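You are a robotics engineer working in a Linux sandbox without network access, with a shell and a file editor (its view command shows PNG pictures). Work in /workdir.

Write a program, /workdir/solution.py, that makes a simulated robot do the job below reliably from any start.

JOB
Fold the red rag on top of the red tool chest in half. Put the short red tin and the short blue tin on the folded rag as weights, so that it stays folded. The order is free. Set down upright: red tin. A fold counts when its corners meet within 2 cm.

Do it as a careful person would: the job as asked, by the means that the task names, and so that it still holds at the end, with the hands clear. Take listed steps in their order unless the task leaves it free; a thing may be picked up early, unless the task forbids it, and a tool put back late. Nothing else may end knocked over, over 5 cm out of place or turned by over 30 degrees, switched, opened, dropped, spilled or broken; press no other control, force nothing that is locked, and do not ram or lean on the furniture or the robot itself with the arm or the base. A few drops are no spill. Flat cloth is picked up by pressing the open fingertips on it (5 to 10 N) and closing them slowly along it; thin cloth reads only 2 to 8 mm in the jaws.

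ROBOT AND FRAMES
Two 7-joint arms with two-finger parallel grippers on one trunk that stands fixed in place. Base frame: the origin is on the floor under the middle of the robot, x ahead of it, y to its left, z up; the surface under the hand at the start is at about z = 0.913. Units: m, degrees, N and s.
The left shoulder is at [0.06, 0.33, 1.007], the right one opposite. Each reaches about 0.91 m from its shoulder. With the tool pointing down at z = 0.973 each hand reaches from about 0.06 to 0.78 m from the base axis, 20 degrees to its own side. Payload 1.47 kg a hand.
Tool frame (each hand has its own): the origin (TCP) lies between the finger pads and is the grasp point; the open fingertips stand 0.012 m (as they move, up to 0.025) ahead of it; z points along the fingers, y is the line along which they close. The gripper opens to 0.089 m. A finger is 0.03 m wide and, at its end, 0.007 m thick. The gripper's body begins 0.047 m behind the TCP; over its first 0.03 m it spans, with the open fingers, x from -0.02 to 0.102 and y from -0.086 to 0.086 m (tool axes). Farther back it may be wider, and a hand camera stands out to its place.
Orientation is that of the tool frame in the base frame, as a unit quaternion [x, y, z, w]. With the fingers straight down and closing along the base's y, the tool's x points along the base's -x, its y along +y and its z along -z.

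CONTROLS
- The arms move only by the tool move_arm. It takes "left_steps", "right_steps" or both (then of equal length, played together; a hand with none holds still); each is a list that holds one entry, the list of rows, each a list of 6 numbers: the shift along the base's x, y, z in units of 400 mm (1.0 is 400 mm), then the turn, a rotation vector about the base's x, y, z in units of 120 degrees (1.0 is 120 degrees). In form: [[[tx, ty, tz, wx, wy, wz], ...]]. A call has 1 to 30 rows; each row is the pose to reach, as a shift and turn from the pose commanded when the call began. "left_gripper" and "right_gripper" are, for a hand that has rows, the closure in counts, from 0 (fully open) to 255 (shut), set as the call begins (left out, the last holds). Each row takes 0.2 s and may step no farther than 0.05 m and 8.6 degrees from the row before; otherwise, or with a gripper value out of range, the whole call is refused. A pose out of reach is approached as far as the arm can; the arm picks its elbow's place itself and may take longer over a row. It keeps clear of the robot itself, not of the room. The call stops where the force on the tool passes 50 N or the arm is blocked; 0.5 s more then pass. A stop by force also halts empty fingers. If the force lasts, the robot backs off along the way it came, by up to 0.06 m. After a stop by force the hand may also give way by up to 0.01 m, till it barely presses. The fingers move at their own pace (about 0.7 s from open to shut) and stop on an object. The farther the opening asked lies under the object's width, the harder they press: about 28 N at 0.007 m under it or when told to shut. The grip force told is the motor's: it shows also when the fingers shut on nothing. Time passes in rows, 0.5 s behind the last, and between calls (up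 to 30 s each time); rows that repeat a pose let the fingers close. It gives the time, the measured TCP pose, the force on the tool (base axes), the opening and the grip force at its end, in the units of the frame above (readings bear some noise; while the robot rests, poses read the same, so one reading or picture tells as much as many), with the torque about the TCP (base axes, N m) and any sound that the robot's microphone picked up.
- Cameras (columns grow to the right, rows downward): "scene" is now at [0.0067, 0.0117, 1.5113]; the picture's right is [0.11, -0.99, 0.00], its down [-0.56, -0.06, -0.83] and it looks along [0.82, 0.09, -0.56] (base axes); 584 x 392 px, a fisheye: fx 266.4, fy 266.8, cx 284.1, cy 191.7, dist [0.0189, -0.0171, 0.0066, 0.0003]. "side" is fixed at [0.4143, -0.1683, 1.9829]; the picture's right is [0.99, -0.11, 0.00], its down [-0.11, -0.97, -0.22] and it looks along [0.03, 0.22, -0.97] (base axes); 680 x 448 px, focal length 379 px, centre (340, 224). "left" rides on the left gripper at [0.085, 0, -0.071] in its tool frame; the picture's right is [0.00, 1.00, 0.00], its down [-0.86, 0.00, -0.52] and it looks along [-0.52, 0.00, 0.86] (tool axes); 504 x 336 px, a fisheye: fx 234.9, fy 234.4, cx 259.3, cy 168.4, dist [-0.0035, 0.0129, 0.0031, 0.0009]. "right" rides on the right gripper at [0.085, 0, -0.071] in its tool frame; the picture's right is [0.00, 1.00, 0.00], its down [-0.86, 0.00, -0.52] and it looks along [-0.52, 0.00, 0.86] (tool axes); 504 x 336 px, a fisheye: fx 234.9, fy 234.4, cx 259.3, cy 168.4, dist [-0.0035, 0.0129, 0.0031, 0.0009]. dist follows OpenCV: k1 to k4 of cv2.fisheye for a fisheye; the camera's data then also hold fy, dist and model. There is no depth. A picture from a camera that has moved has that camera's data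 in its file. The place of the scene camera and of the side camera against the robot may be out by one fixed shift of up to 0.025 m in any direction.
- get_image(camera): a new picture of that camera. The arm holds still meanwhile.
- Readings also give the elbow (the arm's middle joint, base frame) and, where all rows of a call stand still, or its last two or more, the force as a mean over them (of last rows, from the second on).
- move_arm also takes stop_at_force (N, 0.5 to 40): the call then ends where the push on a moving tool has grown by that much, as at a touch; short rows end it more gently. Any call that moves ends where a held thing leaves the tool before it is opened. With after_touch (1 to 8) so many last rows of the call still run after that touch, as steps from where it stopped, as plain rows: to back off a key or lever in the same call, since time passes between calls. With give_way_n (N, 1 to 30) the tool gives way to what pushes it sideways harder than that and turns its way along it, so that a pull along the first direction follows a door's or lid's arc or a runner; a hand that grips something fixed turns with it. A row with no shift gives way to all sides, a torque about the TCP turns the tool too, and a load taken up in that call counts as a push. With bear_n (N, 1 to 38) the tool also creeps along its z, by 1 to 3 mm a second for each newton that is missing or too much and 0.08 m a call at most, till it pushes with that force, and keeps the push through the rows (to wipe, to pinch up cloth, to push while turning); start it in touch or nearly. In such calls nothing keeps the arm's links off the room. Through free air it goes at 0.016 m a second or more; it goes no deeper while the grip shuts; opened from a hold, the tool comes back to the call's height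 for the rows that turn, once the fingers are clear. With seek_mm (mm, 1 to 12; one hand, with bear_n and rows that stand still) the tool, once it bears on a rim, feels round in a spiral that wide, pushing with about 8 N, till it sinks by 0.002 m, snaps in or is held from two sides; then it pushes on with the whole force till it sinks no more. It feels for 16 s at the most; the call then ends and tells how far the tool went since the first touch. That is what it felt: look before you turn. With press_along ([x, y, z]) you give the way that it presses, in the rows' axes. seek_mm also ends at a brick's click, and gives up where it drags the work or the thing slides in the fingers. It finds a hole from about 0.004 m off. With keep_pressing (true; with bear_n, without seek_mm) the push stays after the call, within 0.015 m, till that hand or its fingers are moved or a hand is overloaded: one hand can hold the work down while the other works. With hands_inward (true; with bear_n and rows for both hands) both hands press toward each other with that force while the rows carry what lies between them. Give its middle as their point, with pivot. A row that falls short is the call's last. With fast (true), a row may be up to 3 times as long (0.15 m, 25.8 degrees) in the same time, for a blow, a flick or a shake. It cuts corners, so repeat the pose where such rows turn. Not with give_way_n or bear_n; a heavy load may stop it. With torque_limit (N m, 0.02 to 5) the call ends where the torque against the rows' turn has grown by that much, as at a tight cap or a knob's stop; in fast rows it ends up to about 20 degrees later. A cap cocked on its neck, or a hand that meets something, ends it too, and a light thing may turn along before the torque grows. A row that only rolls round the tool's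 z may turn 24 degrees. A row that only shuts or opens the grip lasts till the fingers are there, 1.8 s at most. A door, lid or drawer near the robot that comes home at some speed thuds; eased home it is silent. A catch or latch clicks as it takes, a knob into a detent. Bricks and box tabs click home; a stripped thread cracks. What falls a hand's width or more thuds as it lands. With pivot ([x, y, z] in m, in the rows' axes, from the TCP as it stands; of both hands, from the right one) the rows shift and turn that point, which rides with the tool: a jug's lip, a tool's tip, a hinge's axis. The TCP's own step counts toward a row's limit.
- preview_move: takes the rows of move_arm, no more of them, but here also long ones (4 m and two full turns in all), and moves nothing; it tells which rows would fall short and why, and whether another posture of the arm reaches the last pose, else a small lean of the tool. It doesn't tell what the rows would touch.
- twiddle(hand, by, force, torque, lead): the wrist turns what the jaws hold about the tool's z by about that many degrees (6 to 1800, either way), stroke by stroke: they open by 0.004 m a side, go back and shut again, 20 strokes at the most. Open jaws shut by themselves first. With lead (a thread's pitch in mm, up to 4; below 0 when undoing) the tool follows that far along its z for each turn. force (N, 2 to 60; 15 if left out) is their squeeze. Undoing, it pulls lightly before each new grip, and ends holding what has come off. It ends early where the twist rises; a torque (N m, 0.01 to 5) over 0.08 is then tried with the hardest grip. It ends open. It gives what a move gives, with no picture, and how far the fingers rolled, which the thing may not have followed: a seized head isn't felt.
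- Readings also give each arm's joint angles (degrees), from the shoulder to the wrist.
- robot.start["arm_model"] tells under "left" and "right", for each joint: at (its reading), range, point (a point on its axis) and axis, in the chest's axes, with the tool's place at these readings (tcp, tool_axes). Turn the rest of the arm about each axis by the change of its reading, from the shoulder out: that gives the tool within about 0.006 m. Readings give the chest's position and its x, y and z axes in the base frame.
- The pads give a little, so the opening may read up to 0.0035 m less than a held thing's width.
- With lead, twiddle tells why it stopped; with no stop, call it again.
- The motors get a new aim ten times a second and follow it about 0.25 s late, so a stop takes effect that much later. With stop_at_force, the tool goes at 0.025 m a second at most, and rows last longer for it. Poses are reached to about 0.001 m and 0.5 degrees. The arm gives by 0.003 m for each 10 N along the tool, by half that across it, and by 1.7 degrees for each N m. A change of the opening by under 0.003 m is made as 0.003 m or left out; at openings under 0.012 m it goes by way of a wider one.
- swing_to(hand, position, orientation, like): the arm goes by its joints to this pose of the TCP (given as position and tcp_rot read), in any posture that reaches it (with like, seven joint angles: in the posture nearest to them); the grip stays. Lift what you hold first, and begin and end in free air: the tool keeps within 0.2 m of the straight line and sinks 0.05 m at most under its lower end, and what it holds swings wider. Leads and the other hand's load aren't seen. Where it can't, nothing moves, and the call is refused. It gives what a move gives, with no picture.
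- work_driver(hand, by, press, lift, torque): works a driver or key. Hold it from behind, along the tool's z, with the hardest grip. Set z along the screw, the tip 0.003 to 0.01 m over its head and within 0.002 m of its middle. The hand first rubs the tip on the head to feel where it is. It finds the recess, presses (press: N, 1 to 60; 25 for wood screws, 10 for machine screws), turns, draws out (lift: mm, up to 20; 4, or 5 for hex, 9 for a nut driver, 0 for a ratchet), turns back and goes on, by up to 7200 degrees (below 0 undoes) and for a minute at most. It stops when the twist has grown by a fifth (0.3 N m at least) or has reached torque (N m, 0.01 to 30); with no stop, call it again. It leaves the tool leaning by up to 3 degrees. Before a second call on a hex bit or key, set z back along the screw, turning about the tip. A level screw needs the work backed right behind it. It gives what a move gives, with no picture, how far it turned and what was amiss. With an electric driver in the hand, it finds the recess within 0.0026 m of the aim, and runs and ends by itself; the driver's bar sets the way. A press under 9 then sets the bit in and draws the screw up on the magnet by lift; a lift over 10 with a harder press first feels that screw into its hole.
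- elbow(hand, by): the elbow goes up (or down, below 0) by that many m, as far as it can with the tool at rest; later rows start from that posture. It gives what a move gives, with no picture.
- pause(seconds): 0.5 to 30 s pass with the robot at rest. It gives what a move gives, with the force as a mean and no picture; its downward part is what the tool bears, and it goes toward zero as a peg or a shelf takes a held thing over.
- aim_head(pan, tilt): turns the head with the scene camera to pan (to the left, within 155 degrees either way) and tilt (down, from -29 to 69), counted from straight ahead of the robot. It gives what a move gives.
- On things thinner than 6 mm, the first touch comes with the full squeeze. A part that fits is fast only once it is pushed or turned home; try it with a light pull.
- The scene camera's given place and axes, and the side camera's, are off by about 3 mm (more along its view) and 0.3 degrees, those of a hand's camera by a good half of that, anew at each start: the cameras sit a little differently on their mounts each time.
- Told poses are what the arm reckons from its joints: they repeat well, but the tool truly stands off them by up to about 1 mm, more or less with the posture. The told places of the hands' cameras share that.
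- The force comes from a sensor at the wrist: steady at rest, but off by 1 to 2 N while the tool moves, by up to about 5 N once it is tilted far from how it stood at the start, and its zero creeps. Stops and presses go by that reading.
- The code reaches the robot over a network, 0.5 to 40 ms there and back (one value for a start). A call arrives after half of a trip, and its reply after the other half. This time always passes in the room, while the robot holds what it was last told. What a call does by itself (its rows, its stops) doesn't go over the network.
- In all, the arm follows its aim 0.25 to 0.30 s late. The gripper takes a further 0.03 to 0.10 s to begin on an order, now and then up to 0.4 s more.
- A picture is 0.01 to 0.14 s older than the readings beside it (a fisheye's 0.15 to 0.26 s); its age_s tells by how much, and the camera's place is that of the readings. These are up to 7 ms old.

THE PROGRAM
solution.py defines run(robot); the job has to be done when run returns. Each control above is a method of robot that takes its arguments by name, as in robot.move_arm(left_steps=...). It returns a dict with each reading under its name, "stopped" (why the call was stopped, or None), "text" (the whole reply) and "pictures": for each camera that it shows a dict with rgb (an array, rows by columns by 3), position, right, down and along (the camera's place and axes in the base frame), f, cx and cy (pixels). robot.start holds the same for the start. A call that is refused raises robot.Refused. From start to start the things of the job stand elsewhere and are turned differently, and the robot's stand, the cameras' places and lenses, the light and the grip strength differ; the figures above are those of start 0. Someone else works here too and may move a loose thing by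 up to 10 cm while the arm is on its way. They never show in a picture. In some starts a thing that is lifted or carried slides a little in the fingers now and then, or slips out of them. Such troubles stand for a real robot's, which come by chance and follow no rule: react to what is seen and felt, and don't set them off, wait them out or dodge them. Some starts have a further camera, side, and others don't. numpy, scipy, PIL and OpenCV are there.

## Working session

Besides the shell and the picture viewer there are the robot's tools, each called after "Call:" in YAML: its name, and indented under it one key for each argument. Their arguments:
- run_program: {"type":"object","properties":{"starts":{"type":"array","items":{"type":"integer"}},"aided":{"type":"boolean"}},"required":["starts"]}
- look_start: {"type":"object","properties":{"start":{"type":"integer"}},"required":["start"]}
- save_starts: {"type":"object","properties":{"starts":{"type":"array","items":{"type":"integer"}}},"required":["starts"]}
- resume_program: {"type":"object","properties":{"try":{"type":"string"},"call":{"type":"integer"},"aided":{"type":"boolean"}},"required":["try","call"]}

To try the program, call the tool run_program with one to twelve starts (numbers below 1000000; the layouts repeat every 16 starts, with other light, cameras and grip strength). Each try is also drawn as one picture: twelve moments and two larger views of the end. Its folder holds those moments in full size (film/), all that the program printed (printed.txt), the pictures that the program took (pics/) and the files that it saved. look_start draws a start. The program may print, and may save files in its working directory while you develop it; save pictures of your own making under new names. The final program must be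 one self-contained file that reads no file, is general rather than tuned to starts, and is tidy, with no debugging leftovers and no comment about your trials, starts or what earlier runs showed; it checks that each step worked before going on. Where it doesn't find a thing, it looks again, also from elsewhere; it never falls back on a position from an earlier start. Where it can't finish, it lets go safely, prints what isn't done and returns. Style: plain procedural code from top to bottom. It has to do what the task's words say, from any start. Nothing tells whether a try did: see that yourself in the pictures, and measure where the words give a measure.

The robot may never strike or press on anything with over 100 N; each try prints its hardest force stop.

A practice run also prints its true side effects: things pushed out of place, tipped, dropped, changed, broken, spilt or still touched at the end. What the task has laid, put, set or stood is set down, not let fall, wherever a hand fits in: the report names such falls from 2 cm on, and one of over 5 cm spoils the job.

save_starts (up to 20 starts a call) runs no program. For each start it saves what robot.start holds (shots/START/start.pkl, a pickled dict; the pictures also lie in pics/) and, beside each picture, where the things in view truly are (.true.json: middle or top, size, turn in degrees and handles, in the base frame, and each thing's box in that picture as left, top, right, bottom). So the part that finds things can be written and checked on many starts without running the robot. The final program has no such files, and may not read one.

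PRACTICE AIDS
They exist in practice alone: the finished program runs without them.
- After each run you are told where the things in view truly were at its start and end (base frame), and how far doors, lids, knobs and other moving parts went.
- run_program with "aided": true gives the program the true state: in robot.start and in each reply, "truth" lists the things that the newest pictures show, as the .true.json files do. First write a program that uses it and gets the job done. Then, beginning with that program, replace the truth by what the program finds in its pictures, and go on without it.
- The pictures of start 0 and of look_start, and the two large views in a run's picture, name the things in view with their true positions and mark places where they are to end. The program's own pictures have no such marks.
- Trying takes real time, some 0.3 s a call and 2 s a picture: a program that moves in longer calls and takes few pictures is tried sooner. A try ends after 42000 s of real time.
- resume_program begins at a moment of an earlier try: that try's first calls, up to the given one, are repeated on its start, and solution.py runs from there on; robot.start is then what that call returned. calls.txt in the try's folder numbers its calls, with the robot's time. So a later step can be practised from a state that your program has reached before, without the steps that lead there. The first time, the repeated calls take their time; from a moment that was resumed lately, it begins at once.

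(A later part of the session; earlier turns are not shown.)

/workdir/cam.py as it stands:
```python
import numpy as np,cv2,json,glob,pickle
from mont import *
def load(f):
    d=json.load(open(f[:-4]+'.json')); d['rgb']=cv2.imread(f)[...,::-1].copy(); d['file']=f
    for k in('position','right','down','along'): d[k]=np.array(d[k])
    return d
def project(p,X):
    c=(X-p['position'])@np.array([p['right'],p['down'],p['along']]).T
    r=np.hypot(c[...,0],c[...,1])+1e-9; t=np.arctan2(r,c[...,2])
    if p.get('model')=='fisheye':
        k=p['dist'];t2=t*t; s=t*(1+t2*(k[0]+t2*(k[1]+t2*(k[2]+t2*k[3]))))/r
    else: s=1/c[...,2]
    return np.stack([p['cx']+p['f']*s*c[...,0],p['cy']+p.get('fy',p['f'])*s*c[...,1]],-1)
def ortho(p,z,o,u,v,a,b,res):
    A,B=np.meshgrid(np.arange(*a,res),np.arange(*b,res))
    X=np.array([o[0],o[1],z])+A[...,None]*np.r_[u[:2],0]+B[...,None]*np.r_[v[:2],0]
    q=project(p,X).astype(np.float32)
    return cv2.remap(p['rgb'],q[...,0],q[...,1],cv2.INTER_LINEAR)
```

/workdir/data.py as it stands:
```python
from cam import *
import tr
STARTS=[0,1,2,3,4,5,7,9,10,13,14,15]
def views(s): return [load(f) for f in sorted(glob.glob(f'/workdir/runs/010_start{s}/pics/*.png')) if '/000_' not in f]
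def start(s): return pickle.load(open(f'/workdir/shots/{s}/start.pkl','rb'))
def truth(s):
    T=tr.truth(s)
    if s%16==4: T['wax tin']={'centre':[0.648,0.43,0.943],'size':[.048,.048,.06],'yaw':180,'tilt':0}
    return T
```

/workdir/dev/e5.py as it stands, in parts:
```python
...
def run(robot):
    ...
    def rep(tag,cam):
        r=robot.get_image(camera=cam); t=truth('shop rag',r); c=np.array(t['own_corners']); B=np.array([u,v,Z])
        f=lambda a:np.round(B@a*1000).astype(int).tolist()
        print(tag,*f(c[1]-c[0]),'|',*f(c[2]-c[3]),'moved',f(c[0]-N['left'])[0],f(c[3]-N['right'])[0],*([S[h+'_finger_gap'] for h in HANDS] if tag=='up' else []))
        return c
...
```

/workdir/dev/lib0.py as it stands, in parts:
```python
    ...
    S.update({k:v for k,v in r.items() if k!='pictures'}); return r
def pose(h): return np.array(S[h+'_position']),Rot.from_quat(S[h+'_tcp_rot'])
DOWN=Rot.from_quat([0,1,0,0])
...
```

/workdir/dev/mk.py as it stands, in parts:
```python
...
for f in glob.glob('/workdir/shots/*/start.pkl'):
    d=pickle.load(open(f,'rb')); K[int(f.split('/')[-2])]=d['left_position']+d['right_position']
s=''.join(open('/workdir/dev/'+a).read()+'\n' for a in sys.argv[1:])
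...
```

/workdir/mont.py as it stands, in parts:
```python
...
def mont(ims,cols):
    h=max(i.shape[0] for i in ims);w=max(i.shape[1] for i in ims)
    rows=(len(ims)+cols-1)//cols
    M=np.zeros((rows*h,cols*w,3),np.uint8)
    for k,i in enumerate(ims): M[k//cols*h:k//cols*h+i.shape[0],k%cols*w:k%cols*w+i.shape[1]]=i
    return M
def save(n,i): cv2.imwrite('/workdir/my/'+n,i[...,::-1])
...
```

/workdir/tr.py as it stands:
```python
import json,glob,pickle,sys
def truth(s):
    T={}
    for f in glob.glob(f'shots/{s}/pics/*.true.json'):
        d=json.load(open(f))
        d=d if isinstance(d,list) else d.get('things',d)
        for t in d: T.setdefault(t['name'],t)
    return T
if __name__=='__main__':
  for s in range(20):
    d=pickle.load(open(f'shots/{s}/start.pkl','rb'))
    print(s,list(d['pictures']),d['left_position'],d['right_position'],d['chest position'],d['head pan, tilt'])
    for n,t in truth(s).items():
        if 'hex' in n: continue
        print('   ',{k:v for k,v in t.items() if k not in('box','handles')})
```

View /workdir/my/a.png

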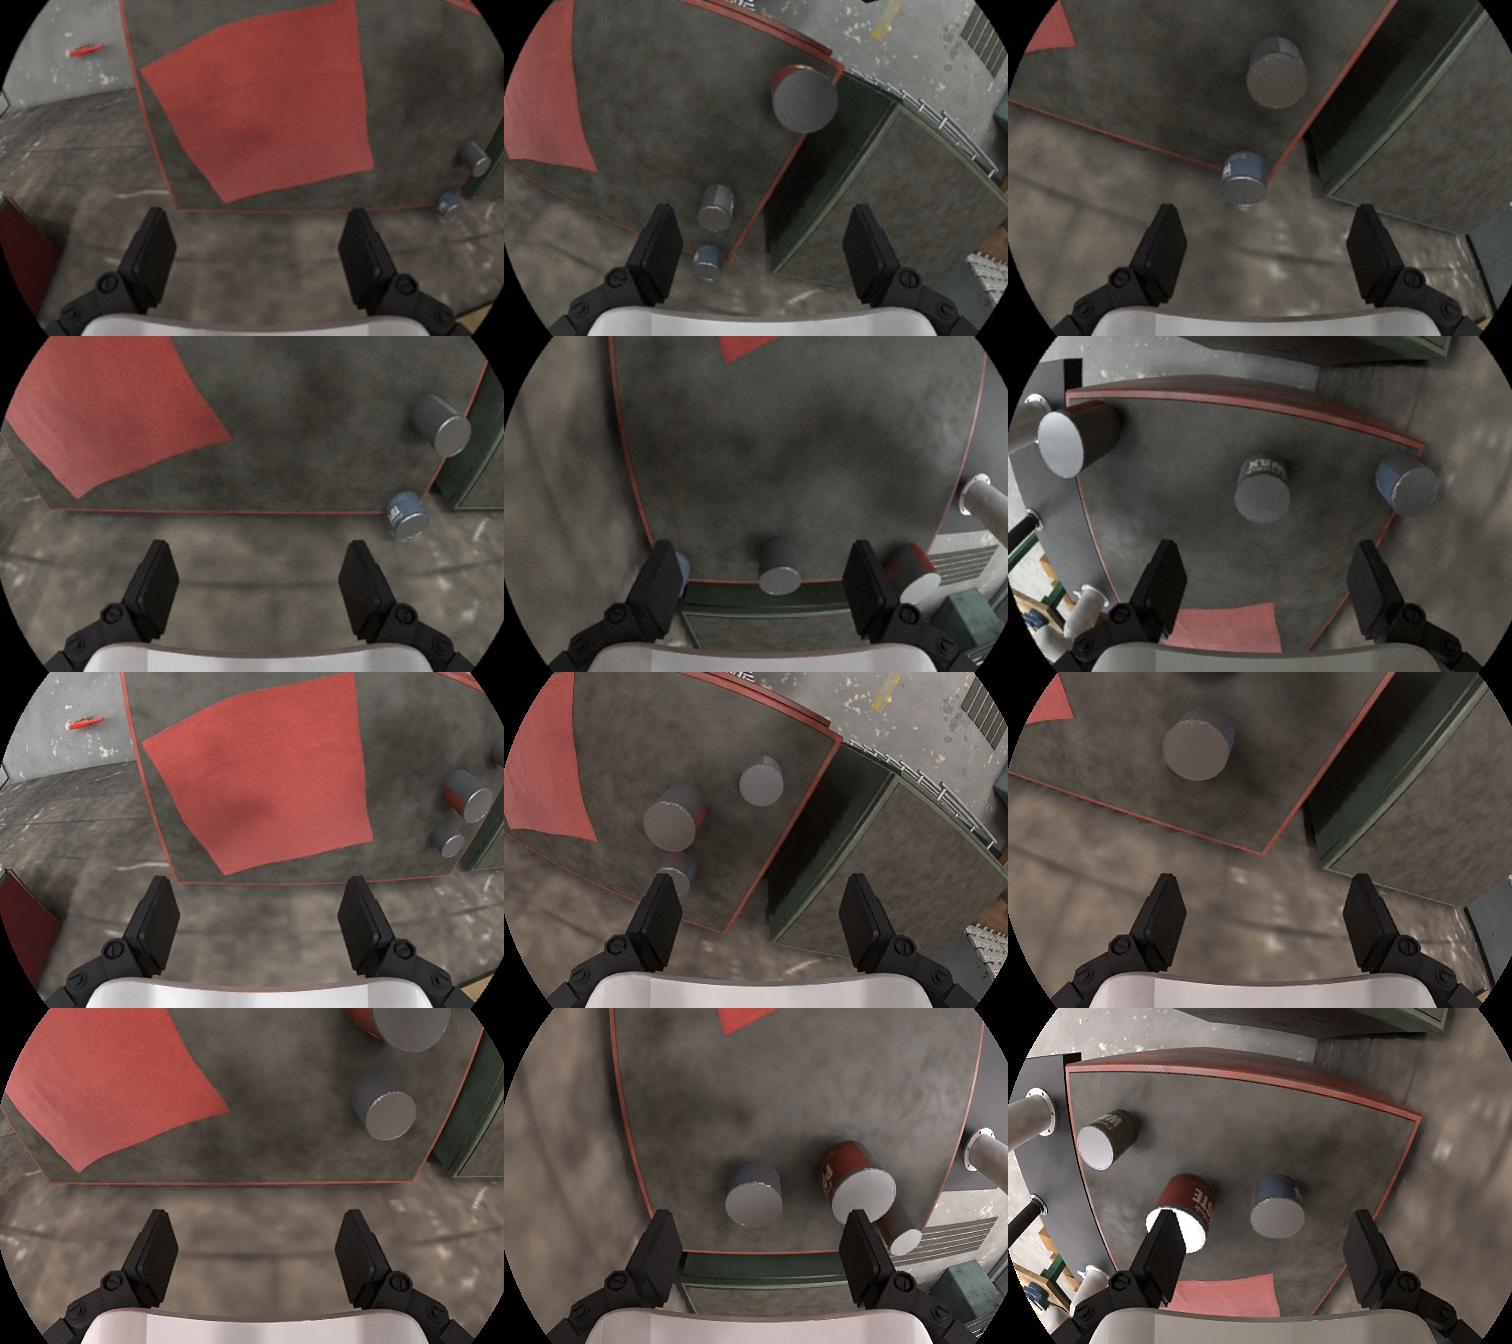

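View /workdir/my/b.png

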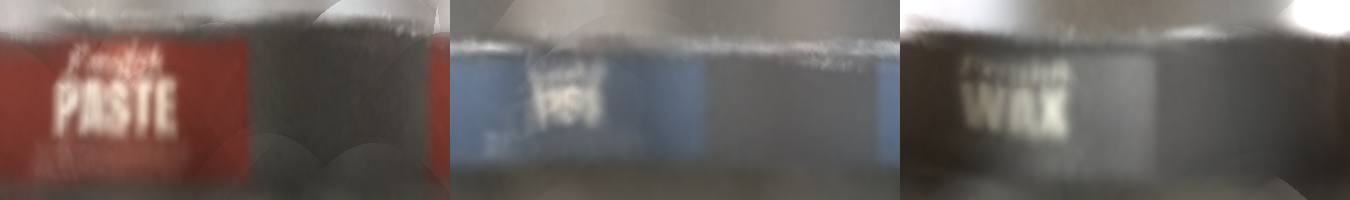

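```bash
cd /workdir; mkdir -p src; cat > src/a_head.py <<'E'
"""Fold the red rag on the red tool chest in half and weigh it down with the red and the blue tin."""
import itertools
from types import SimpleNamespace

import cv2
import numpy as np
from scipy import ndimage
from scipy.spatial.transform import Rotation

X, Y, Z = np.eye(3)
HANDS = ("left", "right")
SIDE = {"left": 1, "right": -1}

TOP_Z = 0.913                           # height of the chest's top
TOP_HALF = np.array([0.228, 0.358])     # half depth and half width of its red border
TIN_SIZE = {"red": (0.034, 0.070), "blue": (0.029, 0.050), "grey": (0.024, 0.060)}   # radius, height
WEIGHTS = ("red", "blue")


class GiveUp(Exception):
    """The job cannot be carried on safely."""


def unit(v):
    return v / (np.linalg.norm(v, axis=-1, keepdims=True) + 1e-12)


def heading(degrees):
    a = np.radians(degrees)
    return np.stack([np.cos(a), np.sin(a), np.zeros_like(a)], -1)


def bearing(v):
    return np.degrees(np.arctan2(v[..., 1], v[..., 0]))


def flat_distance(a, b):
    return np.linalg.norm((a - b)[..., :2], axis=-1)


def grid(*ranges):
    return np.stack(np.meshgrid(*ranges, indexing="ij"), -1).reshape(-1, len(ranges))
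E
cat > src/b_pictures.py <<'E'
# ---------------------------------------------------------------- pictures

def project(view, points):
    """Pixels at which the view shows points of the base frame."""
    c = (points - view.position) @ view.axes.T
    across = np.hypot(c[..., 0], c[..., 1]) + 1e-9
    if view.dist is None:
        scale = 1 / np.maximum(c[..., 2], 1e-6)
    else:
        angle = np.arctan2(across, c[..., 2])
        scale = angle * np.polyval([*view.dist[::-1], 1], angle * angle) / across
    return view.centre + view.focal * c[..., :2] * scale[..., None]


def sample(image, pixels, smooth=True):
    """Values of an image at any array of pixels; zero outside of it."""
    flat = pixels.reshape(-1, 2).astype(np.float32)
    rows = np.pad(flat, ((0, -len(flat) % 1024), (0, 0))).reshape(-1, 1024, 2)
    values = cv2.remap(image, rows, None, cv2.INTER_LINEAR if smooth else cv2.INTER_NEAREST)
    return values.reshape(-1, *image.shape[2:])[:len(flat)].reshape(pixels.shape[:-1] + image.shape[2:])


def tip_reach(gap):
    """How far the fingertips stand ahead of the TCP; they swing forward as they shut."""
    return np.sqrt(0.055 ** 2 - (gap / 2 - 0.009) ** 2) - 0.030


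def finger_boxes(gap):
    """Pads and links of both fingers as (x, y, z) spans in the tool frame."""
    g, tip = gap / 2, tip_reach(gap)
    one = [((-0.016, 0.016), (g, g + 0.008), (tip - 0.020, tip)),
           ((-0.016, 0.016), (g, g + 0.014), (tip - 0.040, tip - 0.020)),
           ((-0.016, 0.016), (g, g + 0.034), (tip - 0.066, tip - 0.040))]
    return one + [(x, (-y[1], -y[0]), z) for x, y, z in one]


def make_view(picture, camera, readings):
    """A picture with its geometry, the pixels free of the fingers, its edge field and its redness."""
    rgb = np.asarray(picture["rgb"], np.float32)
    view = SimpleNamespace(
        position=np.array(picture["position"]),
        axes=np.array([picture["right"], picture["down"], picture["along"]]),
        focal=np.array([picture["f"], picture.get("fy", picture["f"])]),
        centre=np.array([picture["cx"], picture["cy"]]),
        dist=picture["dist"] if picture.get("model") == "fisheye" else None,
        rgb=rgb)

    dark, _ = ndimage.label(cv2.blur(rgb.max(2), (5, 5)) < 14)
    hidden = np.isin(dark, [k for k in dark[[0, 0, -1, -1], [0, -1, 0, -1]] if k]).astype(np.uint8)
    for hand in HANDS:
        turn = Rotation.from_quat(readings[hand + "_tcp_rot"])
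        body = ((-0.04, 0.04), (-0.07, 0.07), (-0.09, -0.066)) if hand == camera else \
               ((-0.04, 0.11), (-0.05, 0.05), (-0.25, -0.047))
        for box in finger_boxes(readings[hand + "_finger_gap"]) + [body]:
            points = turn.apply(grid(*[np.linspace(*span, 5) for span in box])) + readings[hand + "_position"]
            points = points[unit(points - view.position) @ view.axes[2] > 0.1]
            if len(points):
                cv2.fillConvexPoly(hidden, cv2.convexHull(project(view, points).round().astype(np.int32)), 1)
    view.free = cv2.erode(1 - hidden, np.ones((9, 9), np.uint8), borderValue=0).astype(np.float32)

    # Edge field: the direction of the gradient, doubled, with a length that saturates above the grain.
    log = np.log(rgb + 20)
    layers = [(log.mean(2), 1.0, 1.0), (log[..., 2] - log[..., 1], 1.6, 3.0), (log[..., 0] - log[..., 1], 1.6, 1.5)]
    gx, gy = (np.stack([gain * ndimage.gaussian_filter(layer, blur, order=order) for layer, blur, gain in layers])
              for order in ((0, 1), (1, 0)))
    power = (gx * gx + gy * gy).sum(0)
    floor = 3 * np.median(power[view.free > 0]) + 0.3 * ndimage.gaussian_filter(power, 3)
    view.edges = np.dstack([(gx * gx - gy * gy).sum(0) / (power + floor), 2 * (gx * gy).sum(0) / (power + floor),
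                            np.ones_like(power)]) * view.free[..., None]
    view.redness = ndimage.gaussian_filter(log[..., 0] - log[..., 1], 0.7)
    return view


def edge_support(view, points, spans):
    """For short pieces of outline: pixels of matching edge along each, and pixels of each that are in sight."""
    pixels = project(view, points)
    du, dv = np.moveaxis(project(view, points + 0.1 * spans) - pixels, -1, 0) * 10
    length = np.hypot(du, dv) + 1e-9
    field = sample(view.edges, pixels)
    return (field[..., 0] * (dv * dv - du * du) - field[..., 1] * 2 * du * dv) / length, field[..., 2] * length


def climb(score, start, steps, rounds=3):
    """Local maximum of a score that rates many parameter rows at once, on ever finer grids."""
    offsets = grid(*[[0, -s, s] for s in steps])
    best = np.array(start, float)
    for level in range(rounds):
        for _ in range(6):
            trials = best + offsets / 2 ** level
            values = score(trials)
            best = trials[values.argmax()]
            if values.argmax() == 0:
                break
    return best, values.max()
E
cat > src/d_tins.py <<'E'
# ---------------------------------------------------------------- finding the tins

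def outline_score(views, centres, axes, radius, height, pieces=32):
    """How well the outlines of cylinders lie on edges of the views: 0 by chance, up to 1."""
    first = unit(np.cross(axes, np.where(np.abs(axes[:, 2:]) > 0.9, X, Z)))
    second = np.cross(axes, first)
    angles = np.arange(pieces)[:, None] * 2 * np.pi / pieces
    radial = first[:, None] * np.cos(angles) + second[:, None] * np.sin(angles)
    around = np.cross(axes[:, None], radial) * 2 * np.pi * radius / pieces
    levels = (np.arange(pieces // 4)[:, None] + 0.5) / (pieces // 4) - 0.5
    support, seen = np.zeros((2, len(centres)))
    for view in views:
        eye = view.position - centres
        along = (eye * axes).sum(1, keepdims=True)
        facing = (radial * eye[:, None]).sum(2) > radius
        parts = [((centres + end * height / 2 * axes)[:, None] + radius * radial, around,
                  facing | (end * along > height / 2)) for end in (1, -1)]
        out = eye - along * axes
        cosine = radius / np.maximum(np.linalg.norm(out, axis=1, keepdims=True), radius)
        for flank in (1, -1):
            normal = unit(out) * cosine + flank * np.cross(axes, unit(out)) * np.sqrt(1 - cosine ** 2)
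            parts.append(((centres + radius * normal)[:, None] + height * levels * axes[:, None],
                          axes[:, None] * height / len(levels), cosine < 1))
        for points, spans, shown in parts:
            matching, length = edge_support(view, points, spans)
            support += (matching * shown).sum(1)
            seen += (length * shown).sum(1)
    return support / (seen + 60)
E
cat > t1.py <<'E'
import time
from data import *
import data
exec(open('src/a_head.py').read()+open('src/b_pictures.py').read()+open('src/d_tins.py').read())
CT=np.array([[0,1,0],[-0.8555,0,-0.5178],[-0.5178,0,0.8555]])
def fake(p,gap=0.089):
    cam=p['file'].split('_')[-1][:-4]
    R={h+k:v for h in HANDS for k,v in(('_position',[0,0,9]),('_tcp_rot',[0,1,0,0]),('_finger_gap',gap))}
    if cam in HANDS:
        M=np.array([p['right'],p['down'],p['along']]).T@CT; r=Rotation.from_matrix(M)
        R[cam+'_tcp_rot']=r.as_quat(); R[cam+'_position']=p['position']-r.apply([0.085,0,-0.071])
    return make_view(p,cam,R)
if __name__=='__main__':
  for s in STARTS:
    V=[fake(p) for p in views(s)[:5]]; T=truth(s); c=T["mechanic's chest top"]['top']
    if s==13: save('a.png',mont([np.clip(v.rgb*(0.5+v.free[...,None]),0,255).astype(np.uint8) for v in V[2:5]]+[np.uint8(v.edges*127+128) for v in V[2:5]],3))
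    t0=time.time(); out=[]
    for k,n in(('red','paste tin'),('blue','tips tin'),('grey','wax tin')):
        r,h=TIN_SIZE[k]
        G=grid(np.arange(-0.21,0.21,0.005)+c[0],np.arange(-0.34,0.34,0.005)+c[1],[TOP_Z+h/2])
        sc=outline_score(V,G,np.tile(Z,(len(G),1)),r,h,16)
        f=lambda P:outline_score(V,np.c_[P,np.full(len(P),TOP_Z+h/2)],np.tile(Z,(len(P),1)),r,h)
        tc=np.array(T[n]['centre']); near=flat_distance(G,tc)<0.01
        anyt=np.any([flat_distance(G,np.array(T[m]['centre']))<0.06 for m in T if 'tin' in m],0)
        b,v=climb(f,G[near][sc[near].argmax(),:2],[.002,.002]); b2,v2=climb(f,G[~near][sc[~near].argmax(),:2],[.002,.002]); b3,v3=climb(f,G[~anyt][sc[~anyt].argmax(),:2],[.002,.002])
        g=lambda P:np.array([outline_score(V,np.array([[*p[:2],TOP_Z+p[3]/2]]),Z[None],p[2],p[3])[0] for p in P])
        b4,v4=climb(g,[*b,r,h],[.001,.001,.001,.002],2)
        out.append(f'{k} {v:.2f}({sc[near].max():.2f}) err {np.round((b-tc[:2])*1000)} f {v2:.2f} {v3:.2f} rh {np.round(b4[2:]*1000,1)}')
    print(s,' | '.join(out),round(time.time()-t0))
E
python3 t1.py
```

```text
0 red 0.55(0.51) err [-1. -2.] f 0.55 0.26 rh [35.5 68. ] | blue 0.57(0.50) err [-2. -3.] f 0.30 0.30 rh [30. 50.] | grey 0.51(0.46) err [-1. -2.] f 0.33 0.29 rh [25. 60.] 5
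1 red 0.61(0.62) err [-1. -2.] f 0.26 0.26 rh [35.5 66. ] | blue 0.46(0.41) err [ 0. -3.] f 0.46 0.28 rh [29.5 50. ] | grey 0.54(0.45) err [-0. -2.] f 0.30 0.30 rh [24.5 60. ] 4
2 red 0.47(0.45) err [-2.  0.] f 0.24 0.24 rh [35. 71.] | blue 0.49(0.50) err [-1.  1.] f 0.27 0.27 rh [30. 51.] | grey 0.38(0.39) err [-2.  1.] f 0.28 0.28 rh [24.5 63. ] 4
3 red 0.22(0.21) err [-7. -2.] f 0.25 0.25 rh [35.5 63. ] | blue 0.46(0.40) err [-1. -3.] f 0.46 0.30 rh [29. 52.] | grey 0.47(0.47) err [-3. -4.] f 0.30 0.32 rh [25. 60.] 6
4 red 0.46(0.40) err [-2. -2.] f 0.26 0.26 rh [35. 72.] | blue 0.44(0.41) err [ 0. -1.] f 0.28 0.28 rh [29. 52.] | grey 0.36(0.34) err [-3. -2.] f 0.31 0.31 rh [25. 62.] 5
5 red 0.59(0.48) err [ 0. -1.] f 0.25 0.25 rh [35. 70.] | blue 0.56(0.49) err [ 1. -2.] f 0.31 0.28 rh [30.5 49. ] | grey 0.49(0.34) err [ 1. -1.] f 0.29 0.29 rh [25.5 58. ] 5
7 red 0.53(0.43) err [-2. -2.] f 0.53 0.23 rh [35. 70.] | blue 0.52(0.49) err [-2. -1.] f 0.52 0.26 rh [30. 47.] | grey 0.39(0.34) err [-5. -3.] f 0.30 0.31 rh [25.5 58. ] 5
9 red 0.57(0.47) err [-1.  0.] f 0.24 0.24 rh [35. 67.] | blue 0.53(0.44) err [ 0. -0.] f 0.28 0.28 rh [30.5 48. ] | grey 0.51(0.47) err [ 1. -0.] f 0.29 0.29 rh [25.5 58. ] 4
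10 red 0.64(0.51) err [-2. -2.] f 0.64 0.26 rh [35. 68.] | blue 0.57(0.55) err [-2. -1.] f 0.57 0.29 rh [30.5 47. ] | grey 0.56(0.52) err [-1. -1.] f 0.29 0.28 rh [25. 59.] 4
13 red 0.55(0.48) err [-0. -6.] f 0.55 0.28 rh [35. 67.] | blue 0.51(0.41) err [ 0. -4.] f 0.29 0.29 rh [30. 46.] | grey 0.49(0.45) err [-1. -6.] f 0.49 0.32 rh [24.5 57. ] 5
14 red 0.51(0.46) err [-7. -2.] f 0.28 0.28 rh [34.5 73. ] | blue 0.47(0.42) err [-5. -4.] f 0.47 0.29 rh [29.5 54. ] | grey 0.44(0.38) err [-4. -3.] f 0.29 0.29 rh [25. 64.] 6
15 red 0.56(0.52) err [-3. -2.] f 0.28 0.28 rh [35. 68.] | blue 0.57(0.53) err [-2. -1.] f 0.51 0.29 rh [29.5 46. ] | grey 0.56(0.42) err [-2. -1.] f 0.33 0.33 rh [25. 58.] 4
```

View /workdir/my/a.png

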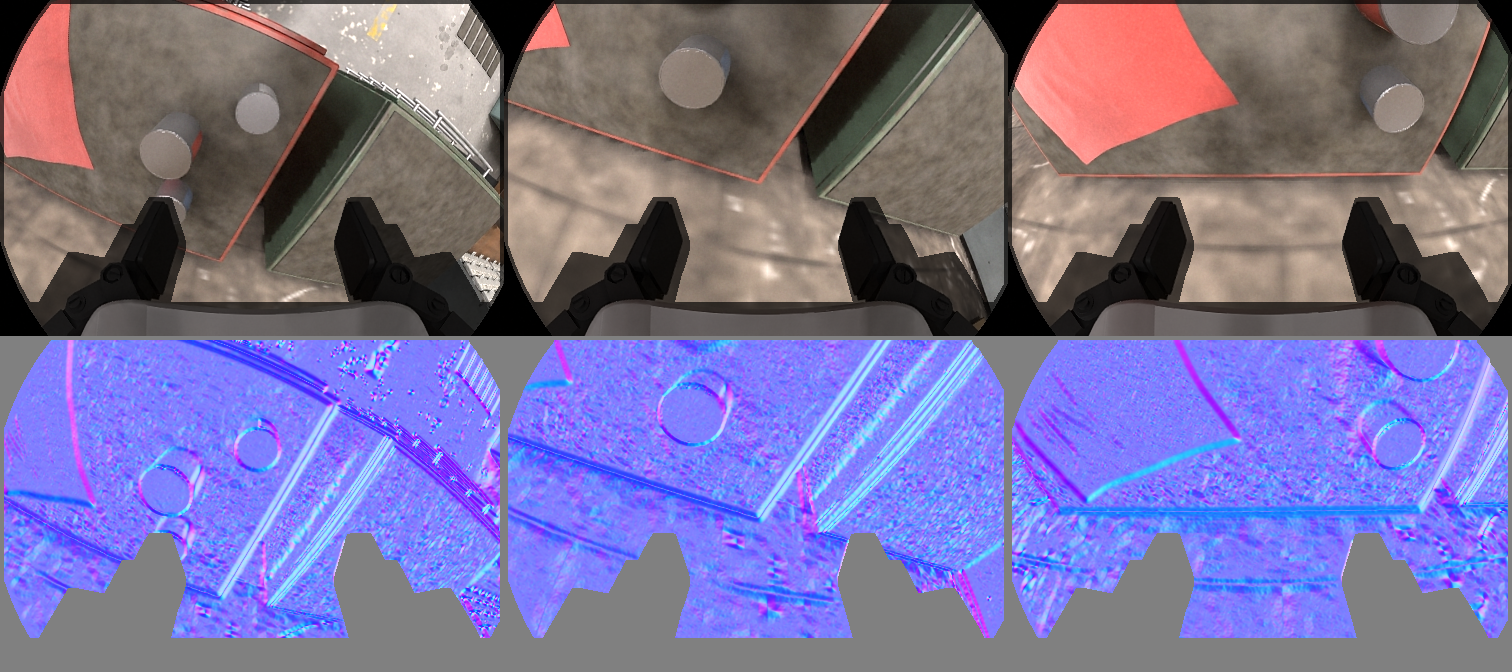

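```bash
cd /workdir && ls . src dev runs | head -120 && cat src/*.py
```

```text
.:
cam.py
crop.py
data.py
dev
mont.py
my
pics
runs
shots
show.py
solution.py
src
start0
t1.py
tr.py

dev:
d1.py
e1.py
e2.py
e3.py
e4.py
e5.py
lib0.py
mk.py

runs:
002_start3
003_start3
004_start10
004_start3
004_start5
004_start8
006_start21
006_start37
006_start5
006_start53
007_start20
007_start36
007_start4
007_start52
009_start100
009_start116
009_start20
009_start36
009_start4
009_start52
009_start68
009_start84
010_start0
010_start1
010_start10
010_start13
010_start14
010_start15
010_start2
010_start3
010_start4
010_start5
010_start7
010_start9

src:
a_head.py
b_pictures.py
d_tins.py
"""Fold the red rag on the red tool chest in half and weigh it down with the red and the blue tin."""
import itertools
from types import SimpleNamespace

import cv2
import numpy as np
from scipy import ndimage
from scipy.spatial.transform import Rotation

X, Y, Z = np.eye(3)
HANDS = ("left", "right")
SIDE = {"left": 1, "right": -1}

TOP_Z = 0.913                           # height of the chest's top
TOP_HALF = np.array([0.228, 0.358])     # half depth and half width of its red border
TIN_SIZE = {"red": (0.034, 0.070), "blue": (0.029, 0.050), "grey": (0.024, 0.060)}   # radius, height
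WEIGHTS = ("red", "blue")


class GiveUp(Exception):
    """The job cannot be carried on safely."""


def unit(v):
    return v / (np.linalg.norm(v, axis=-1, keepdims=True) + 1e-12)


def heading(degrees):
    a = np.radians(degrees)
    return np.stack([np.cos(a), np.sin(a), np.zeros_like(a)], -1)


def bearing(v):
    return np.degrees(np.arctan2(v[..., 1], v[..., 0]))


def flat_distance(a, b):
    return np.linalg.norm((a - b)[..., :2], axis=-1)


def grid(*ranges):
    return np.stack(np.meshgrid(*ranges, indexing="ij"), -1).reshape(-1, len(ranges))
# ---------------------------------------------------------------- pictures

def project(view, points):
    """Pixels at which the view shows points of the base frame."""
    c = (points - view.position) @ view.axes.T
    across = np.hypot(c[..., 0], c[..., 1]) + 1e-9
    if view.dist is None:
        scale = 1 / np.maximum(c[..., 2], 1e-6)
    else:
        angle = np.arctan2(across, c[..., 2])
        scale = angle * np.polyval([*view.dist[::-1], 1], angle * angle) / across
    return view.centre + view.focal * c[..., :2] * scale[..., None]


def sample(image, pixels, smooth=True):
    """Values of an image at any array of pixels; zero outside of it."""
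    flat = pixels.reshape(-1, 2).astype(np.float32)
    rows = np.pad(flat, ((0, -len(flat) % 1024), (0, 0))).reshape(-1, 1024, 2)
    values = cv2.remap(image, rows, None, cv2.INTER_LINEAR if smooth else cv2.INTER_NEAREST)
    return values.reshape(-1, *image.shape[2:])[:len(flat)].reshape(pixels.shape[:-1] + image.shape[2:])


def tip_reach(gap):
    """How far the fingertips stand ahead of the TCP; they swing forward as they shut."""
    return np.sqrt(0.055 ** 2 - (gap / 2 - 0.009) ** 2) - 0.030


def finger_boxes(gap):
    """Pads and links of both fingers as (x, y, z) spans in the tool frame."""
    g, tip = gap / 2, tip_reach(gap)
    one = [((-0.016, 0.016), (g, g + 0.008), (tip - 0.020, tip)),
           ((-0.016, 0.016), (g, g + 0.014), (tip - 0.040, tip - 0.020)),
           ((-0.016, 0.016), (g, g + 0.034), (tip - 0.066, tip - 0.040))]
    return one + [(x, (-y[1], -y[0]), z) for x, y, z in one]


def make_view(picture, camera, readings):
    """A picture with its geometry, the pixels free of the fingers, its edge field and its redness."""
    rgb = np.asarray(picture["rgb"], np.float32)
    view = SimpleNamespace(
        position=np.array(picture["position"]),
        axes=np.array([picture["right"], picture["down"], picture["along"]]),
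        focal=np.array([picture["f"], picture.get("fy", picture["f"])]),
        centre=np.array([picture["cx"], picture["cy"]]),
        dist=picture["dist"] if picture.get("model") == "fisheye" else None,
        rgb=rgb)

    dark, _ = ndimage.label(cv2.blur(rgb.max(2), (5, 5)) < 14)
    hidden = np.isin(dark, [k for k in dark[[0, 0, -1, -1], [0, -1, 0, -1]] if k]).astype(np.uint8)
    for hand in HANDS:
        turn = Rotation.from_quat(readings[hand + "_tcp_rot"])
        body = ((-0.04, 0.04), (-0.07, 0.07), (-0.09, -0.066)) if hand == camera else \
               ((-0.04, 0.11), (-0.05, 0.05), (-0.25, -0.047))
        for box in finger_boxes(readings[hand + "_finger_gap"]) + [body]:
            points = turn.apply(grid(*[np.linspace(*span, 5) for span in box])) + readings[hand + "_position"]
            points = points[unit(points - view.position) @ view.axes[2] > 0.1]
            if len(points):
                cv2.fillConvexPoly(hidden, cv2.convexHull(project(view, points).round().astype(np.int32)), 1)
    view.free = cv2.erode(1 - hidden, np.ones((9, 9), np.uint8), borderValue=0).astype(np.float32)

    # Edge field: the direction of the gradient, doubled, with a length that saturates above the grain.
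    log = np.log(rgb + 20)
    layers = [(log.mean(2), 1.0, 1.0), (log[..., 2] - log[..., 1], 1.6, 3.0), (log[..., 0] - log[..., 1], 1.6, 1.5)]
    gx, gy = (np.stack([gain * ndimage.gaussian_filter(layer, blur, order=order) for layer, blur, gain in layers])
              for order in ((0, 1), (1, 0)))
    power = (gx * gx + gy * gy).sum(0)
    floor = 3 * np.median(power[view.free > 0]) + 0.3 * ndimage.gaussian_filter(power, 3)
    view.edges = np.dstack([(gx * gx - gy * gy).sum(0) / (power + floor), 2 * (gx * gy).sum(0) / (power + floor),
                            np.ones_like(power)]) * view.free[..., None]
    view.redness = ndimage.gaussian_filter(log[..., 0] - log[..., 1], 0.7)
    return view


def edge_support(view, points, spans):
    """For short pieces of outline: pixels of matching edge along each, and pixels of each that are in sight."""
    pixels = project(view, points)
    du, dv = np.moveaxis(project(view, points + 0.1 * spans) - pixels, -1, 0) * 10
    length = np.hypot(du, dv) + 1e-9
    field = sample(view.edges, pixels)
    return (field[..., 0] * (dv * dv - du * du) - field[..., 1] * 2 * du * dv) / length, field[..., 2] * length


def climb(score, start, steps, rounds=3):
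    """Local maximum of a score that rates many parameter rows at once, on ever finer grids."""
    offsets = grid(*[[0, -s, s] for s in steps])
    best = np.array(start, float)
    for level in range(rounds):
        for _ in range(6):
            trials = best + offsets / 2 ** level
            values = score(trials)
            best = trials[values.argmax()]
            if values.argmax() == 0:
                break
    return best, values.max()
# ---------------------------------------------------------------- finding the tins

def outline_score(views, centres, axes, radius, height, pieces=32):
    """How well the outlines of cylinders lie on edges of the views: 0 by chance, up to 1."""
    first = unit(np.cross(axes, np.where(np.abs(axes[:, 2:]) > 0.9, X, Z)))
    second = np.cross(axes, first)
    angles = np.arange(pieces)[:, None] * 2 * np.pi / pieces
    radial = first[:, None] * np.cos(angles) + second[:, None] * np.sin(angles)
    around = np.cross(axes[:, None], radial) * 2 * np.pi * radius / pieces
    levels = (np.arange(pieces // 4)[:, None] + 0.5) / (pieces // 4) - 0.5
    support, seen = np.zeros((2, len(centres)))
    for view in views:
        eye = view.position - centres
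        along = (eye * axes).sum(1, keepdims=True)
        facing = (radial * eye[:, None]).sum(2) > radius
        parts = [((centres + end * height / 2 * axes)[:, None] + radius * radial, around,
                  facing | (end * along > height / 2)) for end in (1, -1)]
        out = eye - along * axes
        cosine = radius / np.maximum(np.linalg.norm(out, axis=1, keepdims=True), radius)
        for flank in (1, -1):
            normal = unit(out) * cosine + flank * np.cross(axes, unit(out)) * np.sqrt(1 - cosine ** 2)
            parts.append(((centres + radius * normal)[:, None] + height * levels * axes[:, None],
                          axes[:, None] * height / len(levels), cosine < 1))
        for points, spans, shown in parts:
            matching, length = edge_support(view, points, spans)
            support += (matching * shown).sum(1)
            seen += (length * shown).sum(1)
    return support / (seen + 60)
```

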